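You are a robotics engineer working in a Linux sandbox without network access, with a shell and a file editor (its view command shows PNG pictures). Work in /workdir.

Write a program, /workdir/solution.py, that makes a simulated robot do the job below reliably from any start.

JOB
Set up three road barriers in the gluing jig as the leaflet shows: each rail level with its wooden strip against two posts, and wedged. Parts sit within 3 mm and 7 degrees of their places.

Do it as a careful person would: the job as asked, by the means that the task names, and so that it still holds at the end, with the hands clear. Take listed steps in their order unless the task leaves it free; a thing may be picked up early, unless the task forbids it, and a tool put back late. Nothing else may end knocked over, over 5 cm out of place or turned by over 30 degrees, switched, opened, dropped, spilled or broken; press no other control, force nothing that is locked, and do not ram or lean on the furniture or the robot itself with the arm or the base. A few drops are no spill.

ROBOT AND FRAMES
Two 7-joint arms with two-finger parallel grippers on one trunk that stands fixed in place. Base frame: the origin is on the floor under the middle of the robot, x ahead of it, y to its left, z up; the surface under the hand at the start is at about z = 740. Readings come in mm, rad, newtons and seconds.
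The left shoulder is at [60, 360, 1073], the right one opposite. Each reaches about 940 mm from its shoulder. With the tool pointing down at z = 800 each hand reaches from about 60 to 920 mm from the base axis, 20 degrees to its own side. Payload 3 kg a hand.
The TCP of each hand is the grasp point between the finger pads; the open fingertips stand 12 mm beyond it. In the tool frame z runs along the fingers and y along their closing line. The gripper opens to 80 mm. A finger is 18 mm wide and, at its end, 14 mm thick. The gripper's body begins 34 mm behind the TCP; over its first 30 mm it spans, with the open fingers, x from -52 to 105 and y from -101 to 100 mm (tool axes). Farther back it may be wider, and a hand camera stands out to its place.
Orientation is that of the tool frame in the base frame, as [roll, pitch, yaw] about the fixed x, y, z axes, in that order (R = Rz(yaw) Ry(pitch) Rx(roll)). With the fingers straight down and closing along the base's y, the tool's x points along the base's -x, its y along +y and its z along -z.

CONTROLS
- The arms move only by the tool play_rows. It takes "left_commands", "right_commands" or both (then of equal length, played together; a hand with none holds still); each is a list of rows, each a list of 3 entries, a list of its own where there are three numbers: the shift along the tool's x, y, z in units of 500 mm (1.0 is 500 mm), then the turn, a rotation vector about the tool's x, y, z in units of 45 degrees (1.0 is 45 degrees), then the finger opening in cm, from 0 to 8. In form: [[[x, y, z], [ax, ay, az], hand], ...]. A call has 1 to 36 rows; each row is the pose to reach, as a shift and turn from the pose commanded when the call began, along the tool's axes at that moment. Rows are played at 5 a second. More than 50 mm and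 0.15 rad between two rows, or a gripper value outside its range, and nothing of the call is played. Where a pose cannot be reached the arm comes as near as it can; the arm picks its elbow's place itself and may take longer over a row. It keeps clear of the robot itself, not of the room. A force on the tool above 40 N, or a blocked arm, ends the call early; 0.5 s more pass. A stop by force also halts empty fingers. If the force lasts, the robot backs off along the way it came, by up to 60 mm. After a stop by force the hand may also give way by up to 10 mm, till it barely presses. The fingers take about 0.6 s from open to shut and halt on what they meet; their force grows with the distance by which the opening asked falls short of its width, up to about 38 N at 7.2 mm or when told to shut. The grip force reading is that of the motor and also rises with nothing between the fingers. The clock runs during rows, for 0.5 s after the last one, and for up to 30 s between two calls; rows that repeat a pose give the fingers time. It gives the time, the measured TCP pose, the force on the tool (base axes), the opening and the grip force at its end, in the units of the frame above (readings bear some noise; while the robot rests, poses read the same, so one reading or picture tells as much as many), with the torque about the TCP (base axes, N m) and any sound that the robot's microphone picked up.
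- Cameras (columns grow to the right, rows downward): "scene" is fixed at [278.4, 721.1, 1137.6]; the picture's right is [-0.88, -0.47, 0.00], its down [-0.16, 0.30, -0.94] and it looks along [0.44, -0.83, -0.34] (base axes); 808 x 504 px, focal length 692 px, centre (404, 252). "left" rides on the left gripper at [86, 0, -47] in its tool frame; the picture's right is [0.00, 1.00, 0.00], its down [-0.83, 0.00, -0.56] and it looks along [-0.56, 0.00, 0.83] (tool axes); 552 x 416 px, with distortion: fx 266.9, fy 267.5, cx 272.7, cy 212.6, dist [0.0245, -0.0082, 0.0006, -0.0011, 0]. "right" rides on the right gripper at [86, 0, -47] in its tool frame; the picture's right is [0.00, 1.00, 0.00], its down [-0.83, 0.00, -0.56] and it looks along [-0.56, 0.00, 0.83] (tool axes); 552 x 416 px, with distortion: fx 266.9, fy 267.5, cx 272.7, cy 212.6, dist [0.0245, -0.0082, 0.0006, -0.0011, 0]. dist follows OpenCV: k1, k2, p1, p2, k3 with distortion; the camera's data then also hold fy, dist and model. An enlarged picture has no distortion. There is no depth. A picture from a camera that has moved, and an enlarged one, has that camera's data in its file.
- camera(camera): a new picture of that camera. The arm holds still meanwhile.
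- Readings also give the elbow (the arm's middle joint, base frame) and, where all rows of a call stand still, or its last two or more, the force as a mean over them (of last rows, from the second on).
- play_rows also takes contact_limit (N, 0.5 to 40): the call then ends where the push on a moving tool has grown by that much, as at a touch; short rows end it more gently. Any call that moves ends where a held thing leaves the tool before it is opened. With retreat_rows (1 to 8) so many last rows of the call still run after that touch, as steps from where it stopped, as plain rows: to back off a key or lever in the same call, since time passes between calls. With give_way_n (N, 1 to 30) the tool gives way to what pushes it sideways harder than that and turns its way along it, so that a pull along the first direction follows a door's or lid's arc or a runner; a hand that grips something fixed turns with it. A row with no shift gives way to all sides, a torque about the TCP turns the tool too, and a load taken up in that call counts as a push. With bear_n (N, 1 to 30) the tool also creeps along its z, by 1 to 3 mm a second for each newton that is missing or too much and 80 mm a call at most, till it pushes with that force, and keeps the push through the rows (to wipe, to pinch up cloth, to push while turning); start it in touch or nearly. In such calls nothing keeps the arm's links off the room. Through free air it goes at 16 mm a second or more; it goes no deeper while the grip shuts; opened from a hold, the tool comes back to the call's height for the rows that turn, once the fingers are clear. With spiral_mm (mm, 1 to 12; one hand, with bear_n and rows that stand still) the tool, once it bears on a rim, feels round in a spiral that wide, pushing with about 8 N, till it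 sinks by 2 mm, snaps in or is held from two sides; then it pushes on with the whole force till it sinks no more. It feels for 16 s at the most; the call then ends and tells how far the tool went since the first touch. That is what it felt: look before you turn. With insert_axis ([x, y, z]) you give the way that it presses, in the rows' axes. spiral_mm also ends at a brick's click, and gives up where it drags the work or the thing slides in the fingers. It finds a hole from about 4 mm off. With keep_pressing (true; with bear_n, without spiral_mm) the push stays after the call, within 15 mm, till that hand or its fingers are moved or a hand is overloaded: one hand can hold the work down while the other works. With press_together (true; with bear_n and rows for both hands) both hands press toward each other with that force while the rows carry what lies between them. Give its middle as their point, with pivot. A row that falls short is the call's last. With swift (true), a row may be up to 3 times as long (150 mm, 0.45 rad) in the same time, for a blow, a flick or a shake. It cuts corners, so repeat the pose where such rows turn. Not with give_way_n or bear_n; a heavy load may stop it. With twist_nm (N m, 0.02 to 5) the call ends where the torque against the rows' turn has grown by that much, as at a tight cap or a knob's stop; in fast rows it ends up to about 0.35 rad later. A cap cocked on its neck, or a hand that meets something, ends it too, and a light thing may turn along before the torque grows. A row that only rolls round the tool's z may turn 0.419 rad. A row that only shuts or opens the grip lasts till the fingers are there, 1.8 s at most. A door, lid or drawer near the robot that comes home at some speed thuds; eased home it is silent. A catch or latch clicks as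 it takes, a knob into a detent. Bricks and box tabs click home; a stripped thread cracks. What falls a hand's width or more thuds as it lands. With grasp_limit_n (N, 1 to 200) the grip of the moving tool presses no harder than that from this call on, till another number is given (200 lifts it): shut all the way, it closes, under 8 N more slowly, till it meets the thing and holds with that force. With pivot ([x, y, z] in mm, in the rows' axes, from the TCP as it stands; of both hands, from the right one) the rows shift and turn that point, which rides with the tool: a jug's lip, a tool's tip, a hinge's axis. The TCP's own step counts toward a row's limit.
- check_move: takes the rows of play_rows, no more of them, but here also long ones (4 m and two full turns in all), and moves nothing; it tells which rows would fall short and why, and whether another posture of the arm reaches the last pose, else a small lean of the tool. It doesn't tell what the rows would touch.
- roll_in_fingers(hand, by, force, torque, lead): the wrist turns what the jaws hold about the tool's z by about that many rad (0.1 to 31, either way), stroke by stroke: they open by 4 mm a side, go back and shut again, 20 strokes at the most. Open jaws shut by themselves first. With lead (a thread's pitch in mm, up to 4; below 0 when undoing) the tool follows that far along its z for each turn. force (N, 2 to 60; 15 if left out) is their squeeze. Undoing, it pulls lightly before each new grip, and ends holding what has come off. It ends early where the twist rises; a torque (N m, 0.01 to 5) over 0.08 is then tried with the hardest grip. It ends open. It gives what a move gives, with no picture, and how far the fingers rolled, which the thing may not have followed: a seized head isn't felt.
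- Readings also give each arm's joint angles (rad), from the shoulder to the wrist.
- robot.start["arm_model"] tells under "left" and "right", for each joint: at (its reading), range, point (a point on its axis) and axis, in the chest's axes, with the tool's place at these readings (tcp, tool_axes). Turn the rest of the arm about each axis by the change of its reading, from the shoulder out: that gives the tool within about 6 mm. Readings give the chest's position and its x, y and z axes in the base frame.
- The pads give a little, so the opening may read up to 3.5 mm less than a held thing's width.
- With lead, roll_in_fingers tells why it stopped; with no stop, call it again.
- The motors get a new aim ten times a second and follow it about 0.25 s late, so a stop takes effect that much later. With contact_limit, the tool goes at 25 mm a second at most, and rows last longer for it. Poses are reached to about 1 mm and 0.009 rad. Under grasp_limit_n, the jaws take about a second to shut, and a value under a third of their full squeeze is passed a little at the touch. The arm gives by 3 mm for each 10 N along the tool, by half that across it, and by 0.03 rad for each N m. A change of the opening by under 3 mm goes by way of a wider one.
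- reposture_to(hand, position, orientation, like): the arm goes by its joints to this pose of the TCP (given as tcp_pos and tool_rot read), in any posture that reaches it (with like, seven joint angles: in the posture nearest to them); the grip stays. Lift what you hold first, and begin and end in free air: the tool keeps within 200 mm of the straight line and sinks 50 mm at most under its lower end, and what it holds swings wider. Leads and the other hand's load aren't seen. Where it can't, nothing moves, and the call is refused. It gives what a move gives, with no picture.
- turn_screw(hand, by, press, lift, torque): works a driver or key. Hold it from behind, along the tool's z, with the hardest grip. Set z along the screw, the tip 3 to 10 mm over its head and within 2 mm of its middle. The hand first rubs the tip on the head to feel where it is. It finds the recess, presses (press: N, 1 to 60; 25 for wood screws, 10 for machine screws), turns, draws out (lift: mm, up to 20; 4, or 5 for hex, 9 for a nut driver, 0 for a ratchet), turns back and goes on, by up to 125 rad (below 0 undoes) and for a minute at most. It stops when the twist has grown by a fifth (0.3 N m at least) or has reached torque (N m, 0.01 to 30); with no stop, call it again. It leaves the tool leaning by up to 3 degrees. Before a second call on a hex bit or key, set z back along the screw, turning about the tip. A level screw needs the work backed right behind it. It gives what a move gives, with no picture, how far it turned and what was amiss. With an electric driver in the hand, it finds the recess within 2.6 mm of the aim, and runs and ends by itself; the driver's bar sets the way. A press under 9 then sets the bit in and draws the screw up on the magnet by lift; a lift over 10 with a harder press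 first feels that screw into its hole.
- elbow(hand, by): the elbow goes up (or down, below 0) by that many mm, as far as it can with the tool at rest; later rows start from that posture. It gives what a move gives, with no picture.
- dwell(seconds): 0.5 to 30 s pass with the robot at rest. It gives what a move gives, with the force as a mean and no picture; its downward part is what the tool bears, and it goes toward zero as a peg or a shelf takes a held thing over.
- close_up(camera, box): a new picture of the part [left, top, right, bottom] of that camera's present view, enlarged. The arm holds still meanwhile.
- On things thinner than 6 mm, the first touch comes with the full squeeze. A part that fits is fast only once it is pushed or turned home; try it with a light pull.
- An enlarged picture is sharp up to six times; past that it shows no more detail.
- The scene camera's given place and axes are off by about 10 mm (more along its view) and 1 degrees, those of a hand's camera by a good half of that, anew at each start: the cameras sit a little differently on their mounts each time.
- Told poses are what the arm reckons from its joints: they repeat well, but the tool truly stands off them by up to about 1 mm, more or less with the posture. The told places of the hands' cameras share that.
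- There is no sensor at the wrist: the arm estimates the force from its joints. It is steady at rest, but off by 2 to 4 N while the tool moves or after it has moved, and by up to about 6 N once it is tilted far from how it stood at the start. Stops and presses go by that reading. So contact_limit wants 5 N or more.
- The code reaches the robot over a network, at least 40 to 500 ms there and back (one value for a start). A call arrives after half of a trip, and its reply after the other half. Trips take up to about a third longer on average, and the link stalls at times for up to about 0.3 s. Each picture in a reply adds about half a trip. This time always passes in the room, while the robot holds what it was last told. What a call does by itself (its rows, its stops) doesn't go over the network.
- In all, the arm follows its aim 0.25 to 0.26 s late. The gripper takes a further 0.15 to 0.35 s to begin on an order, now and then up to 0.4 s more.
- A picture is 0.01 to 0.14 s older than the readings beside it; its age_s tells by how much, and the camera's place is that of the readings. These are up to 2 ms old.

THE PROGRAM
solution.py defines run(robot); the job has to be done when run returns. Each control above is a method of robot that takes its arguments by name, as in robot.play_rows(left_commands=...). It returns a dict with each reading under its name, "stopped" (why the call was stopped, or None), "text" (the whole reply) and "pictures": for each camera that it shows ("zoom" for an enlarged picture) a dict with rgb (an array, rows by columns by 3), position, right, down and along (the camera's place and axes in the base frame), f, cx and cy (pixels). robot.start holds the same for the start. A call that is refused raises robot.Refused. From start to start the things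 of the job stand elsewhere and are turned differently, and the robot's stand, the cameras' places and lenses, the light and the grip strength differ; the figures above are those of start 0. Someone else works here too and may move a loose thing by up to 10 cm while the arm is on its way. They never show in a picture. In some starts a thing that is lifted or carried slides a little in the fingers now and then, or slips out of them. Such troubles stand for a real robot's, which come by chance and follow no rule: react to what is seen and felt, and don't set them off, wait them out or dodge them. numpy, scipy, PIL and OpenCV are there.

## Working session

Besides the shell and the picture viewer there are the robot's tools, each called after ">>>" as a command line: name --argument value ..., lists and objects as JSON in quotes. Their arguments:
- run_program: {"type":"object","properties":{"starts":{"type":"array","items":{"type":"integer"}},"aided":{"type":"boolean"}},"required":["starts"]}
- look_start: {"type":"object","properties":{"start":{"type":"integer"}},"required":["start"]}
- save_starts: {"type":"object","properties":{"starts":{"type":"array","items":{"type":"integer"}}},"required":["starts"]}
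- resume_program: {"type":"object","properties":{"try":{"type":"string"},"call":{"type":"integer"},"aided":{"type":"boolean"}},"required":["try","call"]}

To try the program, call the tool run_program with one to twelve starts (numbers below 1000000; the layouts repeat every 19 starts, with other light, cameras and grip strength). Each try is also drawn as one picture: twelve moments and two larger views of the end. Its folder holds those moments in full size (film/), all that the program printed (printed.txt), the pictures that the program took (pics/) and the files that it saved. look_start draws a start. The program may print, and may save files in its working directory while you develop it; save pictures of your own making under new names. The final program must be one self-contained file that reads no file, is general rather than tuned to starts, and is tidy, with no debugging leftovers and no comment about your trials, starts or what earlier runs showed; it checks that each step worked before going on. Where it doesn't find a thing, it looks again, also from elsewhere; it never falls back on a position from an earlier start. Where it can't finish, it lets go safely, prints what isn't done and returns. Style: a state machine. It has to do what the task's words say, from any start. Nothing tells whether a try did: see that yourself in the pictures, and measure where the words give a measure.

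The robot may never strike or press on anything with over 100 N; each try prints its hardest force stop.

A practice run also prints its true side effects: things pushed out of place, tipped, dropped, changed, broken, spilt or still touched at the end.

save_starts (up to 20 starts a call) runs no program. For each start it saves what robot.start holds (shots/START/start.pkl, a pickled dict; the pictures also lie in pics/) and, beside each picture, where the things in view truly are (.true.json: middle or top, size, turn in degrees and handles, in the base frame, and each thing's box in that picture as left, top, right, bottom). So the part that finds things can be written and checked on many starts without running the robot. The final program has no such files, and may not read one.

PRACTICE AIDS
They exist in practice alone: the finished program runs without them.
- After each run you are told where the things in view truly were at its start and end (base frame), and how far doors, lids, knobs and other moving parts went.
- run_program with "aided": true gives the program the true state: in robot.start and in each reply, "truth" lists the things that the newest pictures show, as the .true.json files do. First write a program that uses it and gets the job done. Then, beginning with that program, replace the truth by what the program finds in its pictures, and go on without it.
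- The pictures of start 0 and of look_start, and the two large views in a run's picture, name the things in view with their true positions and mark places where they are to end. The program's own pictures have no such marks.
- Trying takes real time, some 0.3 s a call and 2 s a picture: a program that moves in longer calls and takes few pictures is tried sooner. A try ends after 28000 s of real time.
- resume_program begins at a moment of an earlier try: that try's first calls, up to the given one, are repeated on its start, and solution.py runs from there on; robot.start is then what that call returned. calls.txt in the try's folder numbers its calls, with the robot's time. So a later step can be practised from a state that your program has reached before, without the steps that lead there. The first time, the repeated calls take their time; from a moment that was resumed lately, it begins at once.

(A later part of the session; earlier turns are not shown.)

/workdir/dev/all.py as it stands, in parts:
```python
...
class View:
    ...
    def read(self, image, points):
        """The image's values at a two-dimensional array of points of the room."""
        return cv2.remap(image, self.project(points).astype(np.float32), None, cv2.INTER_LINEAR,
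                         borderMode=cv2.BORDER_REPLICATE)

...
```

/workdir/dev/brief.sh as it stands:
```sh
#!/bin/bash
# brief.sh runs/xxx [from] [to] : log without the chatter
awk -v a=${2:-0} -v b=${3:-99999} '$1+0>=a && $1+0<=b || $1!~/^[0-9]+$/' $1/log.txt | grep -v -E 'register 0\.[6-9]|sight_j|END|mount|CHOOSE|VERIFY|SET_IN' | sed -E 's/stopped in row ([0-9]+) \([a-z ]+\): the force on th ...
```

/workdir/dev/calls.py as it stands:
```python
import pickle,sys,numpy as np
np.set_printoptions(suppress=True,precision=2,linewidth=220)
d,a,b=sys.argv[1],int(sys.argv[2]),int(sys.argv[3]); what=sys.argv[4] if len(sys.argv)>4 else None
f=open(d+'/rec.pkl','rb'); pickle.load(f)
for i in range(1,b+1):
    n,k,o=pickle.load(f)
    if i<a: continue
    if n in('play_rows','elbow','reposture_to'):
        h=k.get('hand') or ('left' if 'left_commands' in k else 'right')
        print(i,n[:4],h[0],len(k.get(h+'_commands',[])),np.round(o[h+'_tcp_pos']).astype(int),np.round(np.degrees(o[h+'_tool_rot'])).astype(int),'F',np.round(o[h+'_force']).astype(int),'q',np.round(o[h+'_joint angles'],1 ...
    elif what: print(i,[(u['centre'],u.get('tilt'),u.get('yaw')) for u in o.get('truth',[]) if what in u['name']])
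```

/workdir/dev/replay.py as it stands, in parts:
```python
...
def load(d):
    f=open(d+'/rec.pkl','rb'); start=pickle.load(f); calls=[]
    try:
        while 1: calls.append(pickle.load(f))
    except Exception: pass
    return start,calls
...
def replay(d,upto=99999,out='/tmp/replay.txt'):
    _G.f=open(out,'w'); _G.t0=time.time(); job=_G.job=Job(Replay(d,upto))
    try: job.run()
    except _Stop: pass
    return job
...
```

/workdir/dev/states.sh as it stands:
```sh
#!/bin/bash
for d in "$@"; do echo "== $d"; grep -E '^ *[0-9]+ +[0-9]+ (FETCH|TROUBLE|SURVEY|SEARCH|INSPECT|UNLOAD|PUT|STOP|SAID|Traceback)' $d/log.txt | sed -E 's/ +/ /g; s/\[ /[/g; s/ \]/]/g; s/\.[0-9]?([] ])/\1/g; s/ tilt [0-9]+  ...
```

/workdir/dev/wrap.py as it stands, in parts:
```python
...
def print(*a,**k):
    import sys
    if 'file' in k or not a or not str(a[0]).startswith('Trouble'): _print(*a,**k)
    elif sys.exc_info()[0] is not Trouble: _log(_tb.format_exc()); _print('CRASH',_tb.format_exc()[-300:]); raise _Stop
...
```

```bash
cd /workdir; dev/brief.sh runs/017_start8 390 445 | grep -v register | cut -c1-150 | head -34; python3 dev/calls.py runs/017_start8 394 400 | head -8; python3 - <<'EOF' | cut -c1-420 | head -20
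exec(open('/workdir/dev/replay.py').read())
s,calls=load('runs/017_start8')
n,k,o=calls[396]; print([np.round(np.array(r[0])*500,1).tolist() for r in k['right_commands']],k.get('contact_limit'))
print([l for l in o['text'].split('\n') if not l.startswith(('left_','right_','chest','t:','truth'))])
n,k,o=calls[78]; print(n,k,[l for l in o['text'].split('\n') if not l.startswith(('left_','right_','chest','t:','truth'))])
EOF
grep -h ELBOW runs/017_start[57]/log.txt | tail -n +4 | head -8
```

```text
390 533 look_over_jig 0.77 jig [640.2 -69.1 765.6] tilt 0.0 yaw 0.2 | true d 2.8 tilt 0 yaw 0.0 moved 0.5 0.1
390 534 look_over_jig 0.70 post [716. -139. 776.6] tilt 0.2 yaw 0.3 | true d 1.1 tilt 0 yaw 0.0 moved 0.6 0.2
390 534 look_over_jig 0.74 post [715.3 0.4 777.] tilt 0.2 yaw 0.2 | true d 1.3 tilt 0 yaw 180.0 moved 1.1 0.2
390 534 look_over_jig 0.71 post [652.2 -139.7 776.2] tilt 0.1 yaw 0.2 | true d 0.4 tilt 0 yaw 0.0 moved 0.4 0.1
390 534 look_over_jig 0.64 post [651.5 0.4 776.7] tilt 0.3 yaw 0.2 | true d 1.0 tilt 0 yaw 180.0 moved 0.7 0.3
390 534 look_over_jig 0.76 post [587.8 -139.8 776.2] tilt 0.0 yaw 0.1 | true d 0.3 tilt 0 yaw 0.0 moved 0.4 0.1
390 534 look_over_jig 0.73 post [587.8 0.1 776.4] tilt 0.4 yaw 0.5 | true d 0.4 tilt 0 yaw 0.0 moved 0.5 0.6
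390 534 look_over_jig 0.86 rail [701.1 -69. 784.4] tilt 0.2 yaw 0.3 | true d 0.5 tilt 0 yaw 0.0 moved 0.5 0.2
390 534 look_over_jig 0.78 rail [637.2 -69.2 784.9] tilt 0.5 yaw 0.3 | true d 1.0 tilt 1 yaw 0.0 moved 0.9 0.5
390 537 FETCH right rail [477.2 -261. 743.3] tilt 90.0 yaw -3.7 | true d 1.0 tilt 90 yaw -4.0 cost 51 grip [9. -38. 0.] w21 open 35 lean 0 place 8 goa
393 540 untwist right q [0. -0. 0.1 2.1 0. 1. -0.4] off 0.3 0.2
395 542 update 0.87 rail [477.4 -263.1 743.3] tilt 90.0 yaw -3.7 | true d 1.2 tilt 90 yaw -4.0 moved 2.0 0.0
395 542 recheck True 0.82 rail [477.4 -263.1 743.3] tilt 90.0 yaw -3.7 | true d 1.2 tilt 90 yaw -4.0
397 545 STOP stopped in row 8 (right hand): the force on the tool passed its limit at 40 N (the readings are from after the
397 545 feel right stopped in row 8 (right hand): the force on the tool passed short [-0.1 0.1 2.8] F [-1.8 0.5 1.5] w 35.3
399 547 shut right -> 19.8 F [-2.6 -0.5 1.4] grip 20.8
400 548 feel right False short [-1.1 -0.1 -0.3] F [-2.3 1.1 1.2] w 19.8
401 549 HAND_OVER
404 553 tried 0.75 rail [463.4 -6.5 894.3] tilt 45.3 yaw 0.4 | true d 10.5 tilt 45 yaw 0.0 moved 9.4 0.3
404 553 tried 0.75 rail [463.4 -6.5 894.3] tilt 45.3 yaw 0.4 | true d 10.5 tilt 45 yaw 0.0 moved 0.0 0.0
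404 554 tried 0.77 rail [463.7 2.1 894.8] tilt 44.9 yaw 2.2 | true d 2.1 tilt 45 yaw 0.0 moved 0.9 0.0
404 554 tried 0.55 rail [464.1 9.3 895.2] tilt 45.2 yaw -11.1 | true d 5.5 tilt 45 yaw 0.0 moved 0.8 0.5
404 554 tried 0.58 rail [464.3 8. 895.2] tilt 45.3 yaw -6.5 | true d 4.4 tilt 45 yaw 0.0 moved 0.5 0.2
404 554 tried 0.77 rail [464. 5.4 894.9] tilt 45.4 yaw -1.0 | true d 1.9 tilt 45 yaw 0.0 moved 1.6 1.8
404 554 tried 0.49 rail [463.2 -2.5 894.1] tilt 45.3 yaw 0.7 | true d 6.5 tilt 45 yaw 0.0 moved 7.9 1.9
404 554 tried 0.46 rail [462.8 -2.5 893.4] tilt 45.3 yaw 2.0 | true d 6.5 tilt 45 yaw 0.0 moved 6.9 2.0
404 554 tried 0.63 rail [456.5 1.3 886.3] tilt 45.4 yaw 6.2 | true d 10.4 tilt 45 yaw 0.0 moved 1.5 0.7
404 554 tried 0.20 rail [450.8 -5.5 879.8] tilt 45.5 yaw 10.2 | true d 21.0 tilt 45 yaw 0.0 moved 6.5 1.0
409 561 tried 0.65 rail [465.3 -34.8 896.5] tilt 44.7 yaw 2.0 | true d 38.9 tilt 45 yaw 0.0 moved 37.1 0.3
409 562 tried 0.67 rail [465.4 -38.4 896.6] tilt 44.7 yaw 2.0 | true d 42.5 tilt 45 yaw 0.0 moved 3.6 0.0
409 562 tried 0.63 rail [462.1 -1.9 893.] tilt 45.1 yaw 0.7 | true d 6.1 tilt 45 yaw 0.0 moved 6.3 0.6
409 562 tried 0.25 rail [464.9 8.9 895.7] tilt 44.6 yaw -9.9 | true d 5.5 tilt 45 yaw 0.0 moved 0.3 1.1
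409 562 tried 0.28 rail [466.7 6.3 897.1] tilt 44.9 yaw -4.4 | true d 5.4 tilt 45 yaw 0.0 moved 0.5 0.9
409 562 tried 0.63 rail [462.2 0.8 893.] tilt 45.2 yaw 0.7 | true d 3.4 tilt 45 yaw 0.0 moved 3.6 1.1
394 play r 11 [ 475 -298  818] [-180    0  -94] F [-1  0  2] q [ 0.1  0.2  0.   2.7 -0.   0.3 -1.4] elb [ 199 -342 1368] 
396 play r 4 [ 475 -298  818] [-180    0  -94] F [-2  0  2] q [ 0.1  0.2  0.   2.7 -0.   0.3 -1.4] elb [ 199 -342 1368] 
397 play r 8 [ 475 -301  752] [-180    0  -94] F [-2  0  2] q [ 0.1  0.4  0.   2.6 -0.   0.1 -1.3] elb [ 260 -335 1330] S
398 play r 4 [ 475 -301  753] [-180    0  -94] F [-3 -1  0] q [ 0.1  0.4  0.   2.6 -0.   0.1 -1.3] elb [ 260 -336 1330] 
399 play r 4 [ 475 -301  753] [-180    0  -94] F [-3  0  1] q [ 0.1  0.4  0.   2.6 -0.   0.1 -1.3] elb [ 260 -336 1330] 
400 play r 3 [ 474 -301  778] [-180    0  -94] F [-2  1  1] q [ 0.1  0.3  0.   2.6 -0.   0.2 -1.3] elb [ 237 -339 1347] 
[[1.5, 0.1, 5.0], [2.9, 0.2, 10.0], [3.0, 0.2, 19.6], [3.0, 0.2, 29.3], [3.0, 0.2, 39.0], [3.1, 0.3, 48.6], [3.1, 0.3, 58.3], [3.2, 0.3, 68.0]] 6.5
["right joints allow a turn about the tool's z of: [4.363, -3.142]", 'stops so far: 1, the hardest at 40 N', 'stopped in row 8 (right hand): the force on the tool passed its limit at 40 N (the readings are from after the stop); the commanded pose is now the measured one']
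elbow {'hand': 'right', 'by': 150} ['right hand out of reach, approached as far as the arm can: row 1']
 16   10 ELBOW right [-41.0, -411.8, 1378.9] [ 0.3 -0.6 -0.3  2.8 -0.1  0.9 -0.6] [ 425. -341. 1032.]
 18   12 ELBOW right [-58.0, -379.1, 1376.9] [ 0.1 -0.6 -0.1  2.8  0.1  0.9 -0.9] [ 415. -364. 1035.]
 26   21 ELBOW right [-72.9, -382.8, 1369.8] [ 0.1 -0.7 -0.2  2.8  0.   0.9 -1. ] [ 404. -389. 1038.]
 56   51 ELBOW right [-73.0, -381.1, 1370.1] [ 0.  -0.7 -0.2  2.8  0.   0.9 -1. ] [ 404. -389. 1038.]
377  523 ELBOW right [291.1, -364.1, 1304.0] [-0.1  0.5  0.3  2.  -0.2  0.7 -1.2] [ 667. -261.  846.]
  9    6 ELBOW right [-9.0, -383.0, 1391.0] [ 0.2 -0.5 -0.1  2.7  0.   0.9 -0.3] [ 442. -293. 1030.]
 11    7 ELBOW right [-25.9, -392.1, 1386.0] [ 0.2 -0.5 -0.1  2.7  0.   0.9 -0.4] [ 433. -317. 1032.]
 13    8 ELBOW right [-44.1, -401.0, 1380.1] [ 0.2 -0.6 -0.2  2.8 -0.   0.9 -0.6] [ 423. -341. 1034.]
```

```bash
cd /workdir; dev/brief.sh runs/017_start7 583 596 | grep -v register | cut -c1-140 | head -24; dev/states.sh runs/017_start7 | tail -9;  dev/brief.sh runs/017_start2 505 545 | grep -v -E 'register|measure_load|tried' | cut -c1-140 | head -24
```

```text
584 757 verify 0.91 wedge [562.1 -69.8 783.6] tilt 0.2 yaw 0.1 | true d 0.7 tilt 0 yaw 0.0 moved 0.8 0.2
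584 757 INSPECT
587 762 look_over_jig 0.77 jig [640. -69.5 766.] tilt 0.0 yaw 0.0 | true d 3.0 tilt 0 yaw 0.0 moved 0.3 0.0
592 769 untwist right q [0.3 -0. -0.2 2.1 -0. 1. -0.4] off 0.3 0.5
595 772 look_over_jig 0.76 jig [639.8 -69.2 765.8] tilt 0.1 yaw 0.0 | true d 2.9 tilt 0 yaw 0.0 moved 0.4 0.1
595 772 look_over_jig 0.71 post [715.9 -138.9 776.9] tilt 0.2 yaw 0.1 | true d 0.9 tilt 0 yaw 0.0 moved 0.8 0.3
595 772 look_over_jig 0.74 post [715.8 0.3 777.] tilt 0.2 yaw -0.1 | true d 1.1 tilt 0 yaw 180.0 moved 0.8 0.2
595 773 look_over_jig 0.69 post [651.8 -139.5 776.4] tilt 0.2 yaw -0.0 | true d 0.7 tilt 0 yaw 0.0 moved 0.3 0.2
595 773 look_over_jig 0.69 post [651.7 0.4 777.1] tilt 0.1 yaw -0.1 | true d 1.2 tilt 0 yaw 0.0 moved 0.9 0.1
595 773 look_over_jig 0.74 post [587.8 -139. 776.3] tilt 0.3 yaw 0.1 | true d 0.4 tilt 0 yaw 0.0 moved 0.4 0.3
595 773 look_over_jig 0.68 post [588.1 0.6 776.3] tilt 0.3 yaw 0.2 | true d 0.7 tilt 0 yaw 0.0 moved 0.2 0.4
595 773 look_over_jig 0.87 rail [701.2 -69.8 784.6] tilt 0.0 yaw 0.1 | true d 0.6 tilt 0 yaw 0.0 moved 0.6 0.1
595 773 look_over_jig 0.73 rail [637.3 -69.6 785.] tilt 0.2 yaw 0.0 | true d 1.1 tilt 0 yaw 0.0 moved 0.8 0.2
595 773 look_over_jig 0.64 rail [573.1 -69.5 786.9] tilt 0.9 yaw -0.1 | true d 2.9 tilt 179 yaw 180.0 moved 2.5 0.9
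595 773 look_over_jig 0.86 wedge [689.9 -69.6 783.7] tilt 0.2 yaw 0.1 | true d 0.8 tilt 0 yaw 0.0 moved 0.8 0.2
595 773 look_over_jig 0.86 wedge [626.4 -69.6 784.1] tilt 0.2 yaw 0.1 | true d 1.3 tilt 0 yaw 0.0 moved 0.6 0.2
595 773 look_over_jig 0.78 wedge [562.2 -69.6 784.2] tilt 0.7 yaw 0.2 | true d 1.3 tilt 0 yaw 0.0 moved 0.8 0.8
595 777 FETCH right wedge [562.2 -69.6 784.2] tilt 0.7 yaw 0.2 | true d 1.3 tilt 0 yaw 0.0 cost 42 grip [-7. 0. 52.] w24 open 38 lean 1 plac
537 left wedge [742 148 774] d 0 cost 6 open 38 place 10
560 left wedge [669 152 774] d 0 cost 9 open 38 lean 20 place 11
584 INSPECT
595 right wedge [562 -69 784] d 1 cost 42 open 38 lean 1 place None
615 left rail [573 -69 786] d 2 cost 3 open 21 lean 1 place 8
643 INSPECT
654 right wedge [440 21 766] d 1 cost 9 open 38 place 11
677 INSPECT
692 UNLOAD
505 643 verify 0.89 wedge [676.5 -70. 784.2] tilt 0.2 yaw 0.4 | true d 1.3 tilt 0 yaw 0.0 moved 0.8 0.3
505 645 FETCH left wedge [565.2 69.4 747.7] tilt 90.0 yaw -191.7 | true d 0.8 tilt 90 yaw 168.0 cost 73 grip [-15. 0. 48.] w24 open 38 lean 
508 653 update 0.95 wedge [565. 69.9 747.7] tilt 90.0 yaw -191.6 | true d 1.1 tilt 90 yaw 168.0 moved 0.5 0.0
508 653 recheck True 0.53 wedge [565. 69.9 747.7] tilt 90.0 yaw -191.6 | true d 1.1 tilt 90 yaw 168.0
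510 656 feel left False short [0.6 0.4 1.8] F [-0.9 2.6 -1.7] w 38.4
512 660 shut left -> 23.2 F [-0.9 2.4 -2.] grip 32.0
513 661 feel left False short [0.3 0.7 -0.8] F [0. 1.5 -2.2] w 23.2
514 662 SET_DOWN
519 676 feel left False short [0.5 -0.1 0.2] F [0. -0.2 0.1] w 23.2
522 680 feel left TOUCH3 short [0.1 0.7 4.] F [-0.1 1.8 1.5] w 23.2
524 682 feel left False short [-0.3 0. -0.3] F [-3.1 0.4 0.2] w 27.4
527 685 update 0.76 wedge [500.4 21.7 765.7] tilt 1.3 yaw -90.1 | true d 1.8 tilt 4 yaw 270.0 moved 1.8 0.0
527 685 recheck True 0.86 wedge [500.4 20.5 765.3] tilt 0.5 yaw -89.9 | true d 1.8 tilt 4 yaw 270.0
527 685 FETCH left wedge [500.4 20.5 765.3] tilt 0.5 yaw -89.9 | true d 1.8 tilt 4 yaw 270.0 cost 6 grip [-8. 0. 52.] w24 open 38 lean 10 pl
529 691 untwist left q [0.4 -0. -0.3 2.1 -0. 1. -0.4] off 0.3 0.3
531 694 update 0.73 wedge [501.9 21.2 765.3] tilt 0.5 yaw -90.0 | true d 0.8 tilt 4 yaw 270.0 moved 1.6 0.0
531 694 update 0.82 wedge [502. 17.1 764.6] tilt 8.8 yaw -269.6 | true d 4.1 tilt 4 yaw 270.0 moved 0.1 0.0
531 694 recheck True 0.82 wedge [502. 17.1 764.6] tilt 8.8 yaw -269.6 | true d 4.1 tilt 4 yaw 270.0
531 694 SEARCH
534 697 update 0.73 wedge [503.1 18.7 764.6] tilt 8.8 yaw 90.0 | true d 2.9 tilt 4 yaw 270.0 moved 1.9 0.4
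534 698 update 0.92 wedge [502.1 21.1 766.4] tilt 3.8 yaw -89.9 | true d 0.4 tilt 4 yaw 270.0 moved 0.2 0.0
534 698 recheck True 0.92 wedge [502.1 21.1 766.4] tilt 3.8 yaw -89.9 | true d 0.4 tilt 4 yaw 270.0
534 698 doubts wedge [502.1 21.1 766.4] tilt 3.8 yaw -89.9 | true d 0.4 tilt 4 yaw 270.0
538 703 FETCH right wedge [502.1 21.3 766.4] tilt 3.8 yaw -89.8 | true d 0.4 tilt 4 yaw 270.0 cost 9 grip [-8. 0. 52.] w24 open 38 lean 14 p
```

```bash
cd /workdir; ls; ls dev runs; wc -l src/*; cat dev/build.sh
```

```text
data
dev
pics
runs
shots
solution.py
src
start0
dev:
all.py
b_load.py
ba.py
brief.sh
build.sh
calls.py
ed.py
fitjig.py
fitparts.py
harvest.py
lib.py
mont.py
pics.py
replay.py
shape2.py
shapefit.py
src_v1
src_v2
src_v3
src_v4
states.sh
wrap.py
xlib.py

runs:
001_start0
003_start0
004_start4
005_start4
006_start0
006_start1
006_start2
006_start3
006_start4
006_start5
006_start6
006_start7
006_start8
007_start1
008_start1
009_start8
010_start8
011_start8
012_start8
013_start0
013_start1
013_start2
013_start3
014_start3
015_start0
015_start1
015_start3
015_start4
016_start1
016_start5
016_start6
016_start7
017_start2
017_start5
017_start7
017_start8
   190 src/a_geom.py
   179 src/b_models.py
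   318 src/c_vision.py
    97 src/d_arms.py
   182 src/e_rig.py
   266 src/f_bench.py
   290 src/g_plan.py
   609 src/h_job.py
  2131 total
#!/bin/bash
# dev/build.sh            -> clean solution.py ;  dev/build.sh dev [STOP_AT] -> with logging harness
cd /workdir
if [ "$1" = dev ]; then (cat src/*.py; echo; echo "STOP_AT='$2'"; cat dev/wrap.py) > solution.py; else cat src/*.py > solution.py; fi
python3 -m py_compile solution.py && rm -rf __pycache__
```

```bash
cd /workdir; cat src/a_geom.py src/b_models.py
```

```text
"""Sets up three road barriers in the gluing jig: six posts, three rails, three wedges.

Every part is found by fitting its solid model to the hand cameras' pictures, carried by a
grasp that is checked against a model of the bench, measured again in the fingers, set in
by touch and looked at once more before the state machine goes on.
Lengths are in mm; a pose is a 4 x 4 matrix.
"""
import itertools
from collections import namedtuple
from contextlib import suppress

import cv2
import numpy as np
from scipy.optimize import least_squares
from scipy.spatial import ConvexHull, cKDTree
from scipy.spatial.transform import Rotation

# ---------------------------------------------------------------- poses

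EX, EY, EZ = np.eye(3)


def pose(rot=None, at=(0, 0, 0)):
    out = np.eye(4)
    if rot is not None:
        out[:3, :3] = rot
    out[:3, 3] = at
    return out


def shift(x=0.0, y=0.0, z=0.0):
    return pose(None, (x, y, z))


def spin(vector):
    """The rotation matrix of a rotation vector."""
    return cv2.Rodrigues(np.asarray(vector, float))[0]


def about(axis, degrees):
    return spin(np.radians(degrees) * np.asarray(axis, float))


def rotvec(rot):
    return Rotation.from_matrix(rot).as_rotvec()


def inverse(frame):
    return pose(frame[:3, :3].T, -frame[:3, :3].T @ frame[:3, 3])


def carry(frame, points):
    return np.asarray(points, float) @ frame[:3, :3].T + frame[:3, 3]


def unit(vector):
    return vector / np.maximum(np.linalg.norm(vector, axis=-1, keepdims=True), 1e-12)


def cross(a, b):
    return a[..., [1, 2, 0]] * b[..., [2, 0, 1]] - a[..., [2, 0, 1]] * b[..., [1, 2, 0]]


def apart(a, b):
    """How far two poses lie apart, in mm and degrees."""
    cosine = (np.sum(a[:3, :3] * b[:3, :3]) - 1) / 2
    return np.linalg.norm(a[:3, 3] - b[:3, 3]), np.degrees(np.arccos(np.clip(cosine, -1, 1)))


def heading(vector):
    return np.degrees(np.arctan2(vector[1], vector[0]))


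def turned(frame, rot, centre):
    """The pose after a turn about a point of the room."""
    return pose(rot, centre - rot @ centre) @ frame


# ---------------------------------------------------------------- solid models

def block(xs, ys, zs):
    return np.array(list(itertools.product(xs, ys, zs)), float)


def prism(profile, axis, ends):
    """A convex profile drawn out along an axis."""
    return np.array([np.insert(np.array(p, float), axis, end) for p in profile for end in ends])


class Solid:
    """A convex piece of one material."""

    def __init__(self, corners, material):
        self.corners, self.material = corners, material
        planes = ConvexHull(corners).equations
        self.planes = planes[np.sort(np.unique(planes.round(4) + 0.0, axis=0, return_index=True)[1])]
        self.touching = np.abs(corners @ self.planes[:, :3].T + self.planes[:, 3]) < 1e-3

    def edges(self):
        shared = self.touching.astype(int) @ self.touching.T
        return list(zip(*np.nonzero(np.triu(shared, 1) >= 2)))

    def skin(self, step):
        """Points spread over all faces."""
        points = [self.corners]
        for i, j in self.edges():
            count = int(np.linalg.norm(self.corners[j] - self.corners[i]) / step) + 2
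            points.append(np.linspace(self.corners[i], self.corners[j], count))
        for plane, on in zip(self.planes, self.touching.T):
            rim = self.corners[on]
            u = unit(rim[1] - rim[0])
            axes = np.array([u, cross(plane[:3], u)])
            flat = (rim - rim[0]) @ axes.T
            grid = block(*(np.arange(lo + step / 2, hi, step) for lo, hi in zip(flat.min(0), flat.max(0))), [0])
            if len(grid):
                grid = rim[0] + grid[:, :2] @ axes
                points.append(grid[(grid @ self.planes[:, :3].T + self.planes[:, 3]).max(1) < 1e-3])
        return np.vstack(points)


class Shape:
    """A union of convex solids, with sample points on the edges that a camera can see."""

    def __init__(self, pieces, step, skin_step=3.0, most=60):
        self.solids = [Solid(*piece) for piece in pieces]
        self.materials = np.array([s.material for s in self.solids])
        self.corners = np.vstack([s.corners for s in self.solids])
        self.low, self.high = self.corners.min(0), self.corners.max(0)
        self.middle = (self.low + self.high) / 2
        self.radius = np.linalg.norm(self.high - self.middle)
        self.box = block(*zip(self.low, self.high))
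        self.planes = np.vstack([s.planes for s in self.solids]).astype(np.float32)
        self.first = np.cumsum([0] + [len(s.planes) for s in self.solids[:-1]])
        self._sample_edges(step, most)
        skin = np.vstack([s.skin(skin_step) for s in self.solids])
        self.skin = skin[np.unique((skin / min(skin_step / 2, 1.5)).round(), axis=0, return_index=True)[1]]

    def gaps(self, points):
        """For each point and solid, about how far the point lies outside it."""
        heights = points.astype(np.float32) @ self.planes[:, :3].T + self.planes[:, 3]
        return np.maximum.reduceat(heights, self.first, axis=1)

    def _sample_edges(self, step, most):
        ends, shares, base = [], [], 0
        for solid in self.solids:
            for i, j in solid.edges():
                length = np.linalg.norm(solid.corners[j] - solid.corners[i])
                count = min(int(np.ceil((length / step) ** 0.8)), most) if length > min(1.5 * step, 2.2) else 0
                ends += [(base + i, base + j)] * count
                shares += [(k + 0.7) / (count + 0.4) for k in range(count)]
            base += len(solid.corners)
        ends, shares = np.array(ends), np.array(shares)[:, None]
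        a, b = self.corners[ends[:, 0]], self.corners[ends[:, 1]]
        points, along = a + shares * (b - a), unit(b - a)
        u = unit(cross(along, np.array([0.31, 0.57, 0.76])))
        v = cross(along, u)
        names = np.unique(self.materials, return_inverse=True)[1]
        ring = []
        for angle in np.linspace(0, 2 * np.pi, 24, endpoint=False):
            gaps = self.gaps(points + 0.15 * (np.cos(angle) * u + np.sin(angle) * v))
            ring.append(np.where(gaps.min(1) < 0, names[gaps.argmin(1)], -1))
        ring = np.array(ring)
        filled = (ring >= 0).sum(0)
        mixed = ((ring >= 0) & (ring != ring.max(0))).any(0)
        keep = (filled < 23) & (mixed | (np.abs(filled - 12) > 1))
        self.points, self.along = points[keep], along[keep]
        self.ends, self.shares = ends[keep], shares[keep]

    def _spans(self, points, eye, grow):
        """Where the rays from the eye enter and leave each solid; 1 is at the point."""
        normals, offsets = self.planes[:, :3], self.planes[:, 3] - np.float32(grow)
        start = normals @ eye.astype(np.float32) + offsets
        rate = (points - eye).astype(np.float32) @ normals.T
        rate[np.abs(rate) < 1e-6] = 1e-6
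        when = -start / rate
        return (np.maximum.reduceat(np.where(rate < 0, when, 0), self.first, axis=1),
                np.minimum.reduceat(np.where(rate > 0, when, 9), self.first, axis=1))

    def hides(self, points, eye, grow=-0.04):
        """Which of the points this shape hides from the eye; all in its own frame."""
        enter, leave = self._spans(points, eye, grow)
        return (enter < np.minimum(leave, 1)).any(1)

    def shows(self, points, eye):
        """The material that the eye sees in the direction of each point, or an empty name."""
        enter, leave = self._spans(points, eye, 0.0)
        enter[enter >= leave] = 9
        return np.where(enter.min(1) < 9, self.materials[enter.argmin(1)], "")


# ---------------------------------------------------------------- the things of the job

JIG_TOP, BOARD_TOP = 17.4, 8.0
ROWS = (-52.0, 12.0, 76.0)
WEDGE_HOLDERS, RAIL_HOLDERS = (-59.7, 5.3, 70.3), (-85.0, -40.0, 5.0)
POST_Y, RAIL_X, RAIL_Z, WEDGE_X = 70.0, -15.0, 26.75, -18.3


def moved(pieces, x=0.0, y=0.0, z=0.0):
    return [(corners + (x, y, z), material) for corners, material in pieces]


def mirrored(profile):
    return [(a, side * b) for a, b in profile for side in (-1, 1)]


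def post_pieces():
    """Origin under the middle of the foot, x along the web, z up."""
    foot = np.vstack([block((-19.6, 19.6), (-19.6, 19.6), (0, 2.9)), block((-17.1, 17.1), (-17.1, 17.1), (6.7,))])
    flange = prism(mirrored([(11.25, 5.7), (9.4, 5.7), (8.5, 1.6)]), 2, (6.7, 37.2))
    web = block((-8.5, 8.5), (-1.6, 1.6), (6.7, 37.2))
    return [(foot, "dark"), (flange, "grey"), (flange * (-1, 1, 1), "grey"), (web, "grey")]


def rail_pieces():
    """Origin in the middle, x toward the wooden strip, y along the rail."""
    half = prism([(-1.15, 0), (-1.15, 10.5), (-2.1, 10.5), (-3.3, 5.0), (-2.2, 0)], 1, (-105, 105))
    back = block((-1.15, -0.95), (-105, 105), (-10.5, 10.5))
    strip = prism(mirrored([(-0.95, 5.5), (2.0, 5.5), (3.3, 4.2)]), 1, (-105, 105))
    return [(half, "blue"), (half * (1, 1, -1), "blue"), (back, "dark"), (strip, "brown")]


def wedge_pieces():
    """Origin under the straight face, which looks along x; the thin end is down."""
    levels = [block((bevel - 8.85 - z / 10, -bevel), (bevel - 12, 12 - bevel), (z,))
              for z, bevel in ((0, 1.2), (1.2, 0), (51.1, 0), (52, 0.9))]
    return [(np.vstack(levels), "red")]


def socket_pieces():
    side = prism([(12.4, 0), (16.9, 0), (16.9, 14.4), (14.4, 14.4), (12.4, 12.4)], 0, (-19.4, 4.6))
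    back = prism([(-19.4, 0), (-9.8, 0), (-11.4, 18.9), (-13.7, 21.8), (-19.4, 21.8)], 1, (-12.4, 12.4))
    lip = prism([(4.6, 0), (0, 0), (0, 10.35), (1.5, 11.85), (4.6, 11.85)], 1, (-12.4, 12.4))
    return [(corners, "wood") for corners in (side, side * (1, -1, 1), back, lip)]


def fork_pieces(seat):
    top = seat + 13.5
    prong = prism([(3.5, seat), (7.6, seat), (7.6, top), (5.5, top), (3.5, top - 2)], 1, (94.2, 109.4))
    end = prism([(105.4, seat), (109.4, seat), (109.4, top), (107.4, top), (105.4, top - 2)], 0, (-3.5, 3.5))
    fork = (block((-7.6, 7.6), (94.2, 109.4), (0, seat)), prong, prong * (-1, 1, 1), end)
    return [(corners * (1, side, 1), "wood") for corners in fork for side in (-1, 1)]


def pocket_pieces():
    profile = [(19.95, 0), (23.6, 0), (23.6, 4.9), (21.45, 4.9), (19.95, 3.4)]
    wall = np.array([(r, side * r, z) for r, z in profile for side in (-1, 1)])
    return [(wall @ about(EZ, turn).T, "wood") for turn in (0, 90, 180, 270)]


def jaw_pieces():
    """The fingertips of the fully open gripper as its own camera sees them, in the tool frame."""
    profile = [(8.6, -5.1), (8.6, 9.2), (7.7, 11.3), (5.6, 12.2), (-7.8, 12.2), (-10.8, 9.2), (-10.8, -5.1)]
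    return [(prism(profile, 1, (side * inner, side * outer)), material) for side in (-1, 1)
            for inner, outer, material in ((40.8, 49.5, "dark"), (49.5, 54.35, "grey"))]


def plate(half_x, half_y, bottom, top):
    return [(block((-half_x, half_x), (-half_y, half_y), (bottom, top)), "wood")]


def pair(pieces):
    return moved(pieces, y=-POST_Y) + moved(pieces, y=POST_Y)


def in_rows(pieces, xs, y, z):
    return [piece for x in xs for piece in moved(pieces, x, y, z)]


JIG_PLATE = plate(109.7, 119.75, 4.0, JIG_TOP)
JIG_ROW = pair(pocket_pieces()) + moved(fork_pieces(16.3), RAIL_X) + moved(socket_pieces(), WEDGE_X)
SHAPES = {
    "post": Shape(post_pieces(), 1.6, 2.5),
    "rail": Shape(rail_pieces(), 0.9, 2.5, 30),
    "wedge": Shape(wedge_pieces(), 1.0, 2.5),
    "sample": Shape(pair(post_pieces()) + moved(rail_pieces(), -14.55, 0, RAIL_Z), 3.0),
    "jig": Shape(JIG_PLATE + in_rows(JIG_ROW, ROWS, 0, JIG_TOP), 9.0, 3.5),
    "post board": Shape(plate(104.7, 109.7, 0, BOARD_TOP)
                        + in_rows(socket_pieces(), WEDGE_HOLDERS, -75, BOARD_TOP), 5.0, 3.5),
    "rail board": Shape(plate(104.8, 119.8, 0, BOARD_TOP)
                        + in_rows(fork_pieces(6.0), RAIL_HOLDERS, 0, BOARD_TOP), 5.0, 3.5),
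    "leaflet": Shape([(prism([(0, 7), (149, 265), (151.6, 263.5), (2.6, 5.5)], 1, (-210, 210)), "paper")], 3.0, 8.0),
    "jaws": Shape(jaw_pieces(), 1.0, 20.0),
}
HALF_TURNS = {"post": pose(about(EZ, 180)), "rail": pose(about(EX, 180))}
WEDGE_FLIP = turned(np.eye(4), about(EY, -5.7) @ about(EZ, 180), np.array([-5.72, 0, 26]))
PLACES = ([("post", shift(x, y, JIG_TOP)) for x in ROWS[::-1] for y in (-POST_Y, POST_Y)]
          + [("rail", shift(x + RAIL_X, 0, JIG_TOP + RAIL_Z)) for x in ROWS[::-1]]
          + [("wedge", shift(x + WEDGE_X, 0, JIG_TOP)) for x in ROWS[::-1]])
HOLDERS = ([("post board", "wedge", shift(x, -75, BOARD_TOP)) for x in WEDGE_HOLDERS]
           + [("rail board", "rail", shift(x, 0, BOARD_TOP + 16.5)) for x in RAIL_HOLDERS])

# The gripper in the tool frame; a finger's y counts outward from the face of its pad.
FINGER = Shape([(prism([(side * x, z) for x, z in ((9.3, -5.5), (9.3, 10.0), (7.0, 12.3)) for side in (-1, 1)],
                       1, (0, 14.4)), "dark"),
                (np.vstack([block((-9.3, 9.3), (0, 14.4), (3,)), block((-10.5, 10.5), (0, 26.5), (-22, -36))]),
                 "grey")], 50.0, 4.0)
GRIPPER = Shape([(corners, "grey") for corners in (
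    np.vstack([block((-20, 20), (-101, 101), (-34,)), block((-32, 32), (-103, 103), (-85, -112))]),
    block((-53, 0), (-17, 17), (-80, -44)),
    prism([(92, -46), (107, -68), (28, -102), (28, -82), (68, -60)], 1, (-14, 14)),
    prism([48 * about(EZ, turn)[0, :2] for turn in range(0, 360, 45)], 2, (-112, -330)),
    prism([96 * about(EZ, turn)[0, :2] for turn in range(0, 360, 45)], 2, (-112, -152)))], 50.0, 9.0)
# The room that is left around a resting hand.
BERTH = Shape([(prism([140 * about(EZ, turn)[0, :2] for turn in range(0, 360, 30)], 2, (30, -380)), "grey")],
              50.0, 14.0)


class Thing:
    """A shape at a pose."""

    def __init__(self, kind, frame, shape=None):
        self.kind, self.frame, self.shape = kind, frame, shape or SHAPES[kind]
        self.views, self.doubtful = [], False

    @property
    def middle(self):
        return carry(self.frame, self.shape.middle)

    @property
    def box(self):
        return carry(self.frame, self.shape.box)

    @property
    def skin(self):
        return carry(self.frame, self.shape.skin)

    @property
    def bottom(self):
        return carry(self.frame, self.shape.corners)[:, 2].min()

    @property
    def settled(self):
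        """Whether it has been made out beyond doubt, from two directions."""
        rays = unit(np.array([view.eye for view in self.views]).reshape(-1, 3) - self.middle)
        return not self.doubtful and (rays @ rays.T < 0.95).any()

    def at(self, frame):
        return Thing(self.kind, frame, self.shape)

    def gaps(self, points):
        return self.shape.gaps(carry(inverse(self.frame), points)).min(1)

    def hides(self, points, eye, grow):
        rays = unit(points - eye)
        near = np.linalg.norm(cross(rays, self.middle - eye), axis=1) < self.shape.radius + grow
        if near.any():
            back = inverse(self.frame)
            near[near] = self.shape.hides(carry(back, points[near]), carry(back, eye), grow)
        return near


def alike(kind, frame):
    """All poses in which a part looks the same."""
    return [frame, frame @ HALF_TURNS[kind]] if kind in HALF_TURNS else [frame]


def miss(kind, frame, goal):
    """How far a part's middle is from a goal and how far it is turned, in mm and degrees."""
    middle = shift(*SHAPES[kind].middle)
    return min((apart(twin @ middle, goal @ middle) for twin in alike(kind, frame)), key=lambda m: m[1])


def sits_at(part, goal):
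    distance, angle = miss(part.kind, part.frame, goal)
    ends_off = np.linalg.norm(cross(part.frame[:3, 1], goal[:3, 1])) * part.shape.high[1]
    return distance < 2.4 and angle < 5.5 and ends_off < 2.0
```

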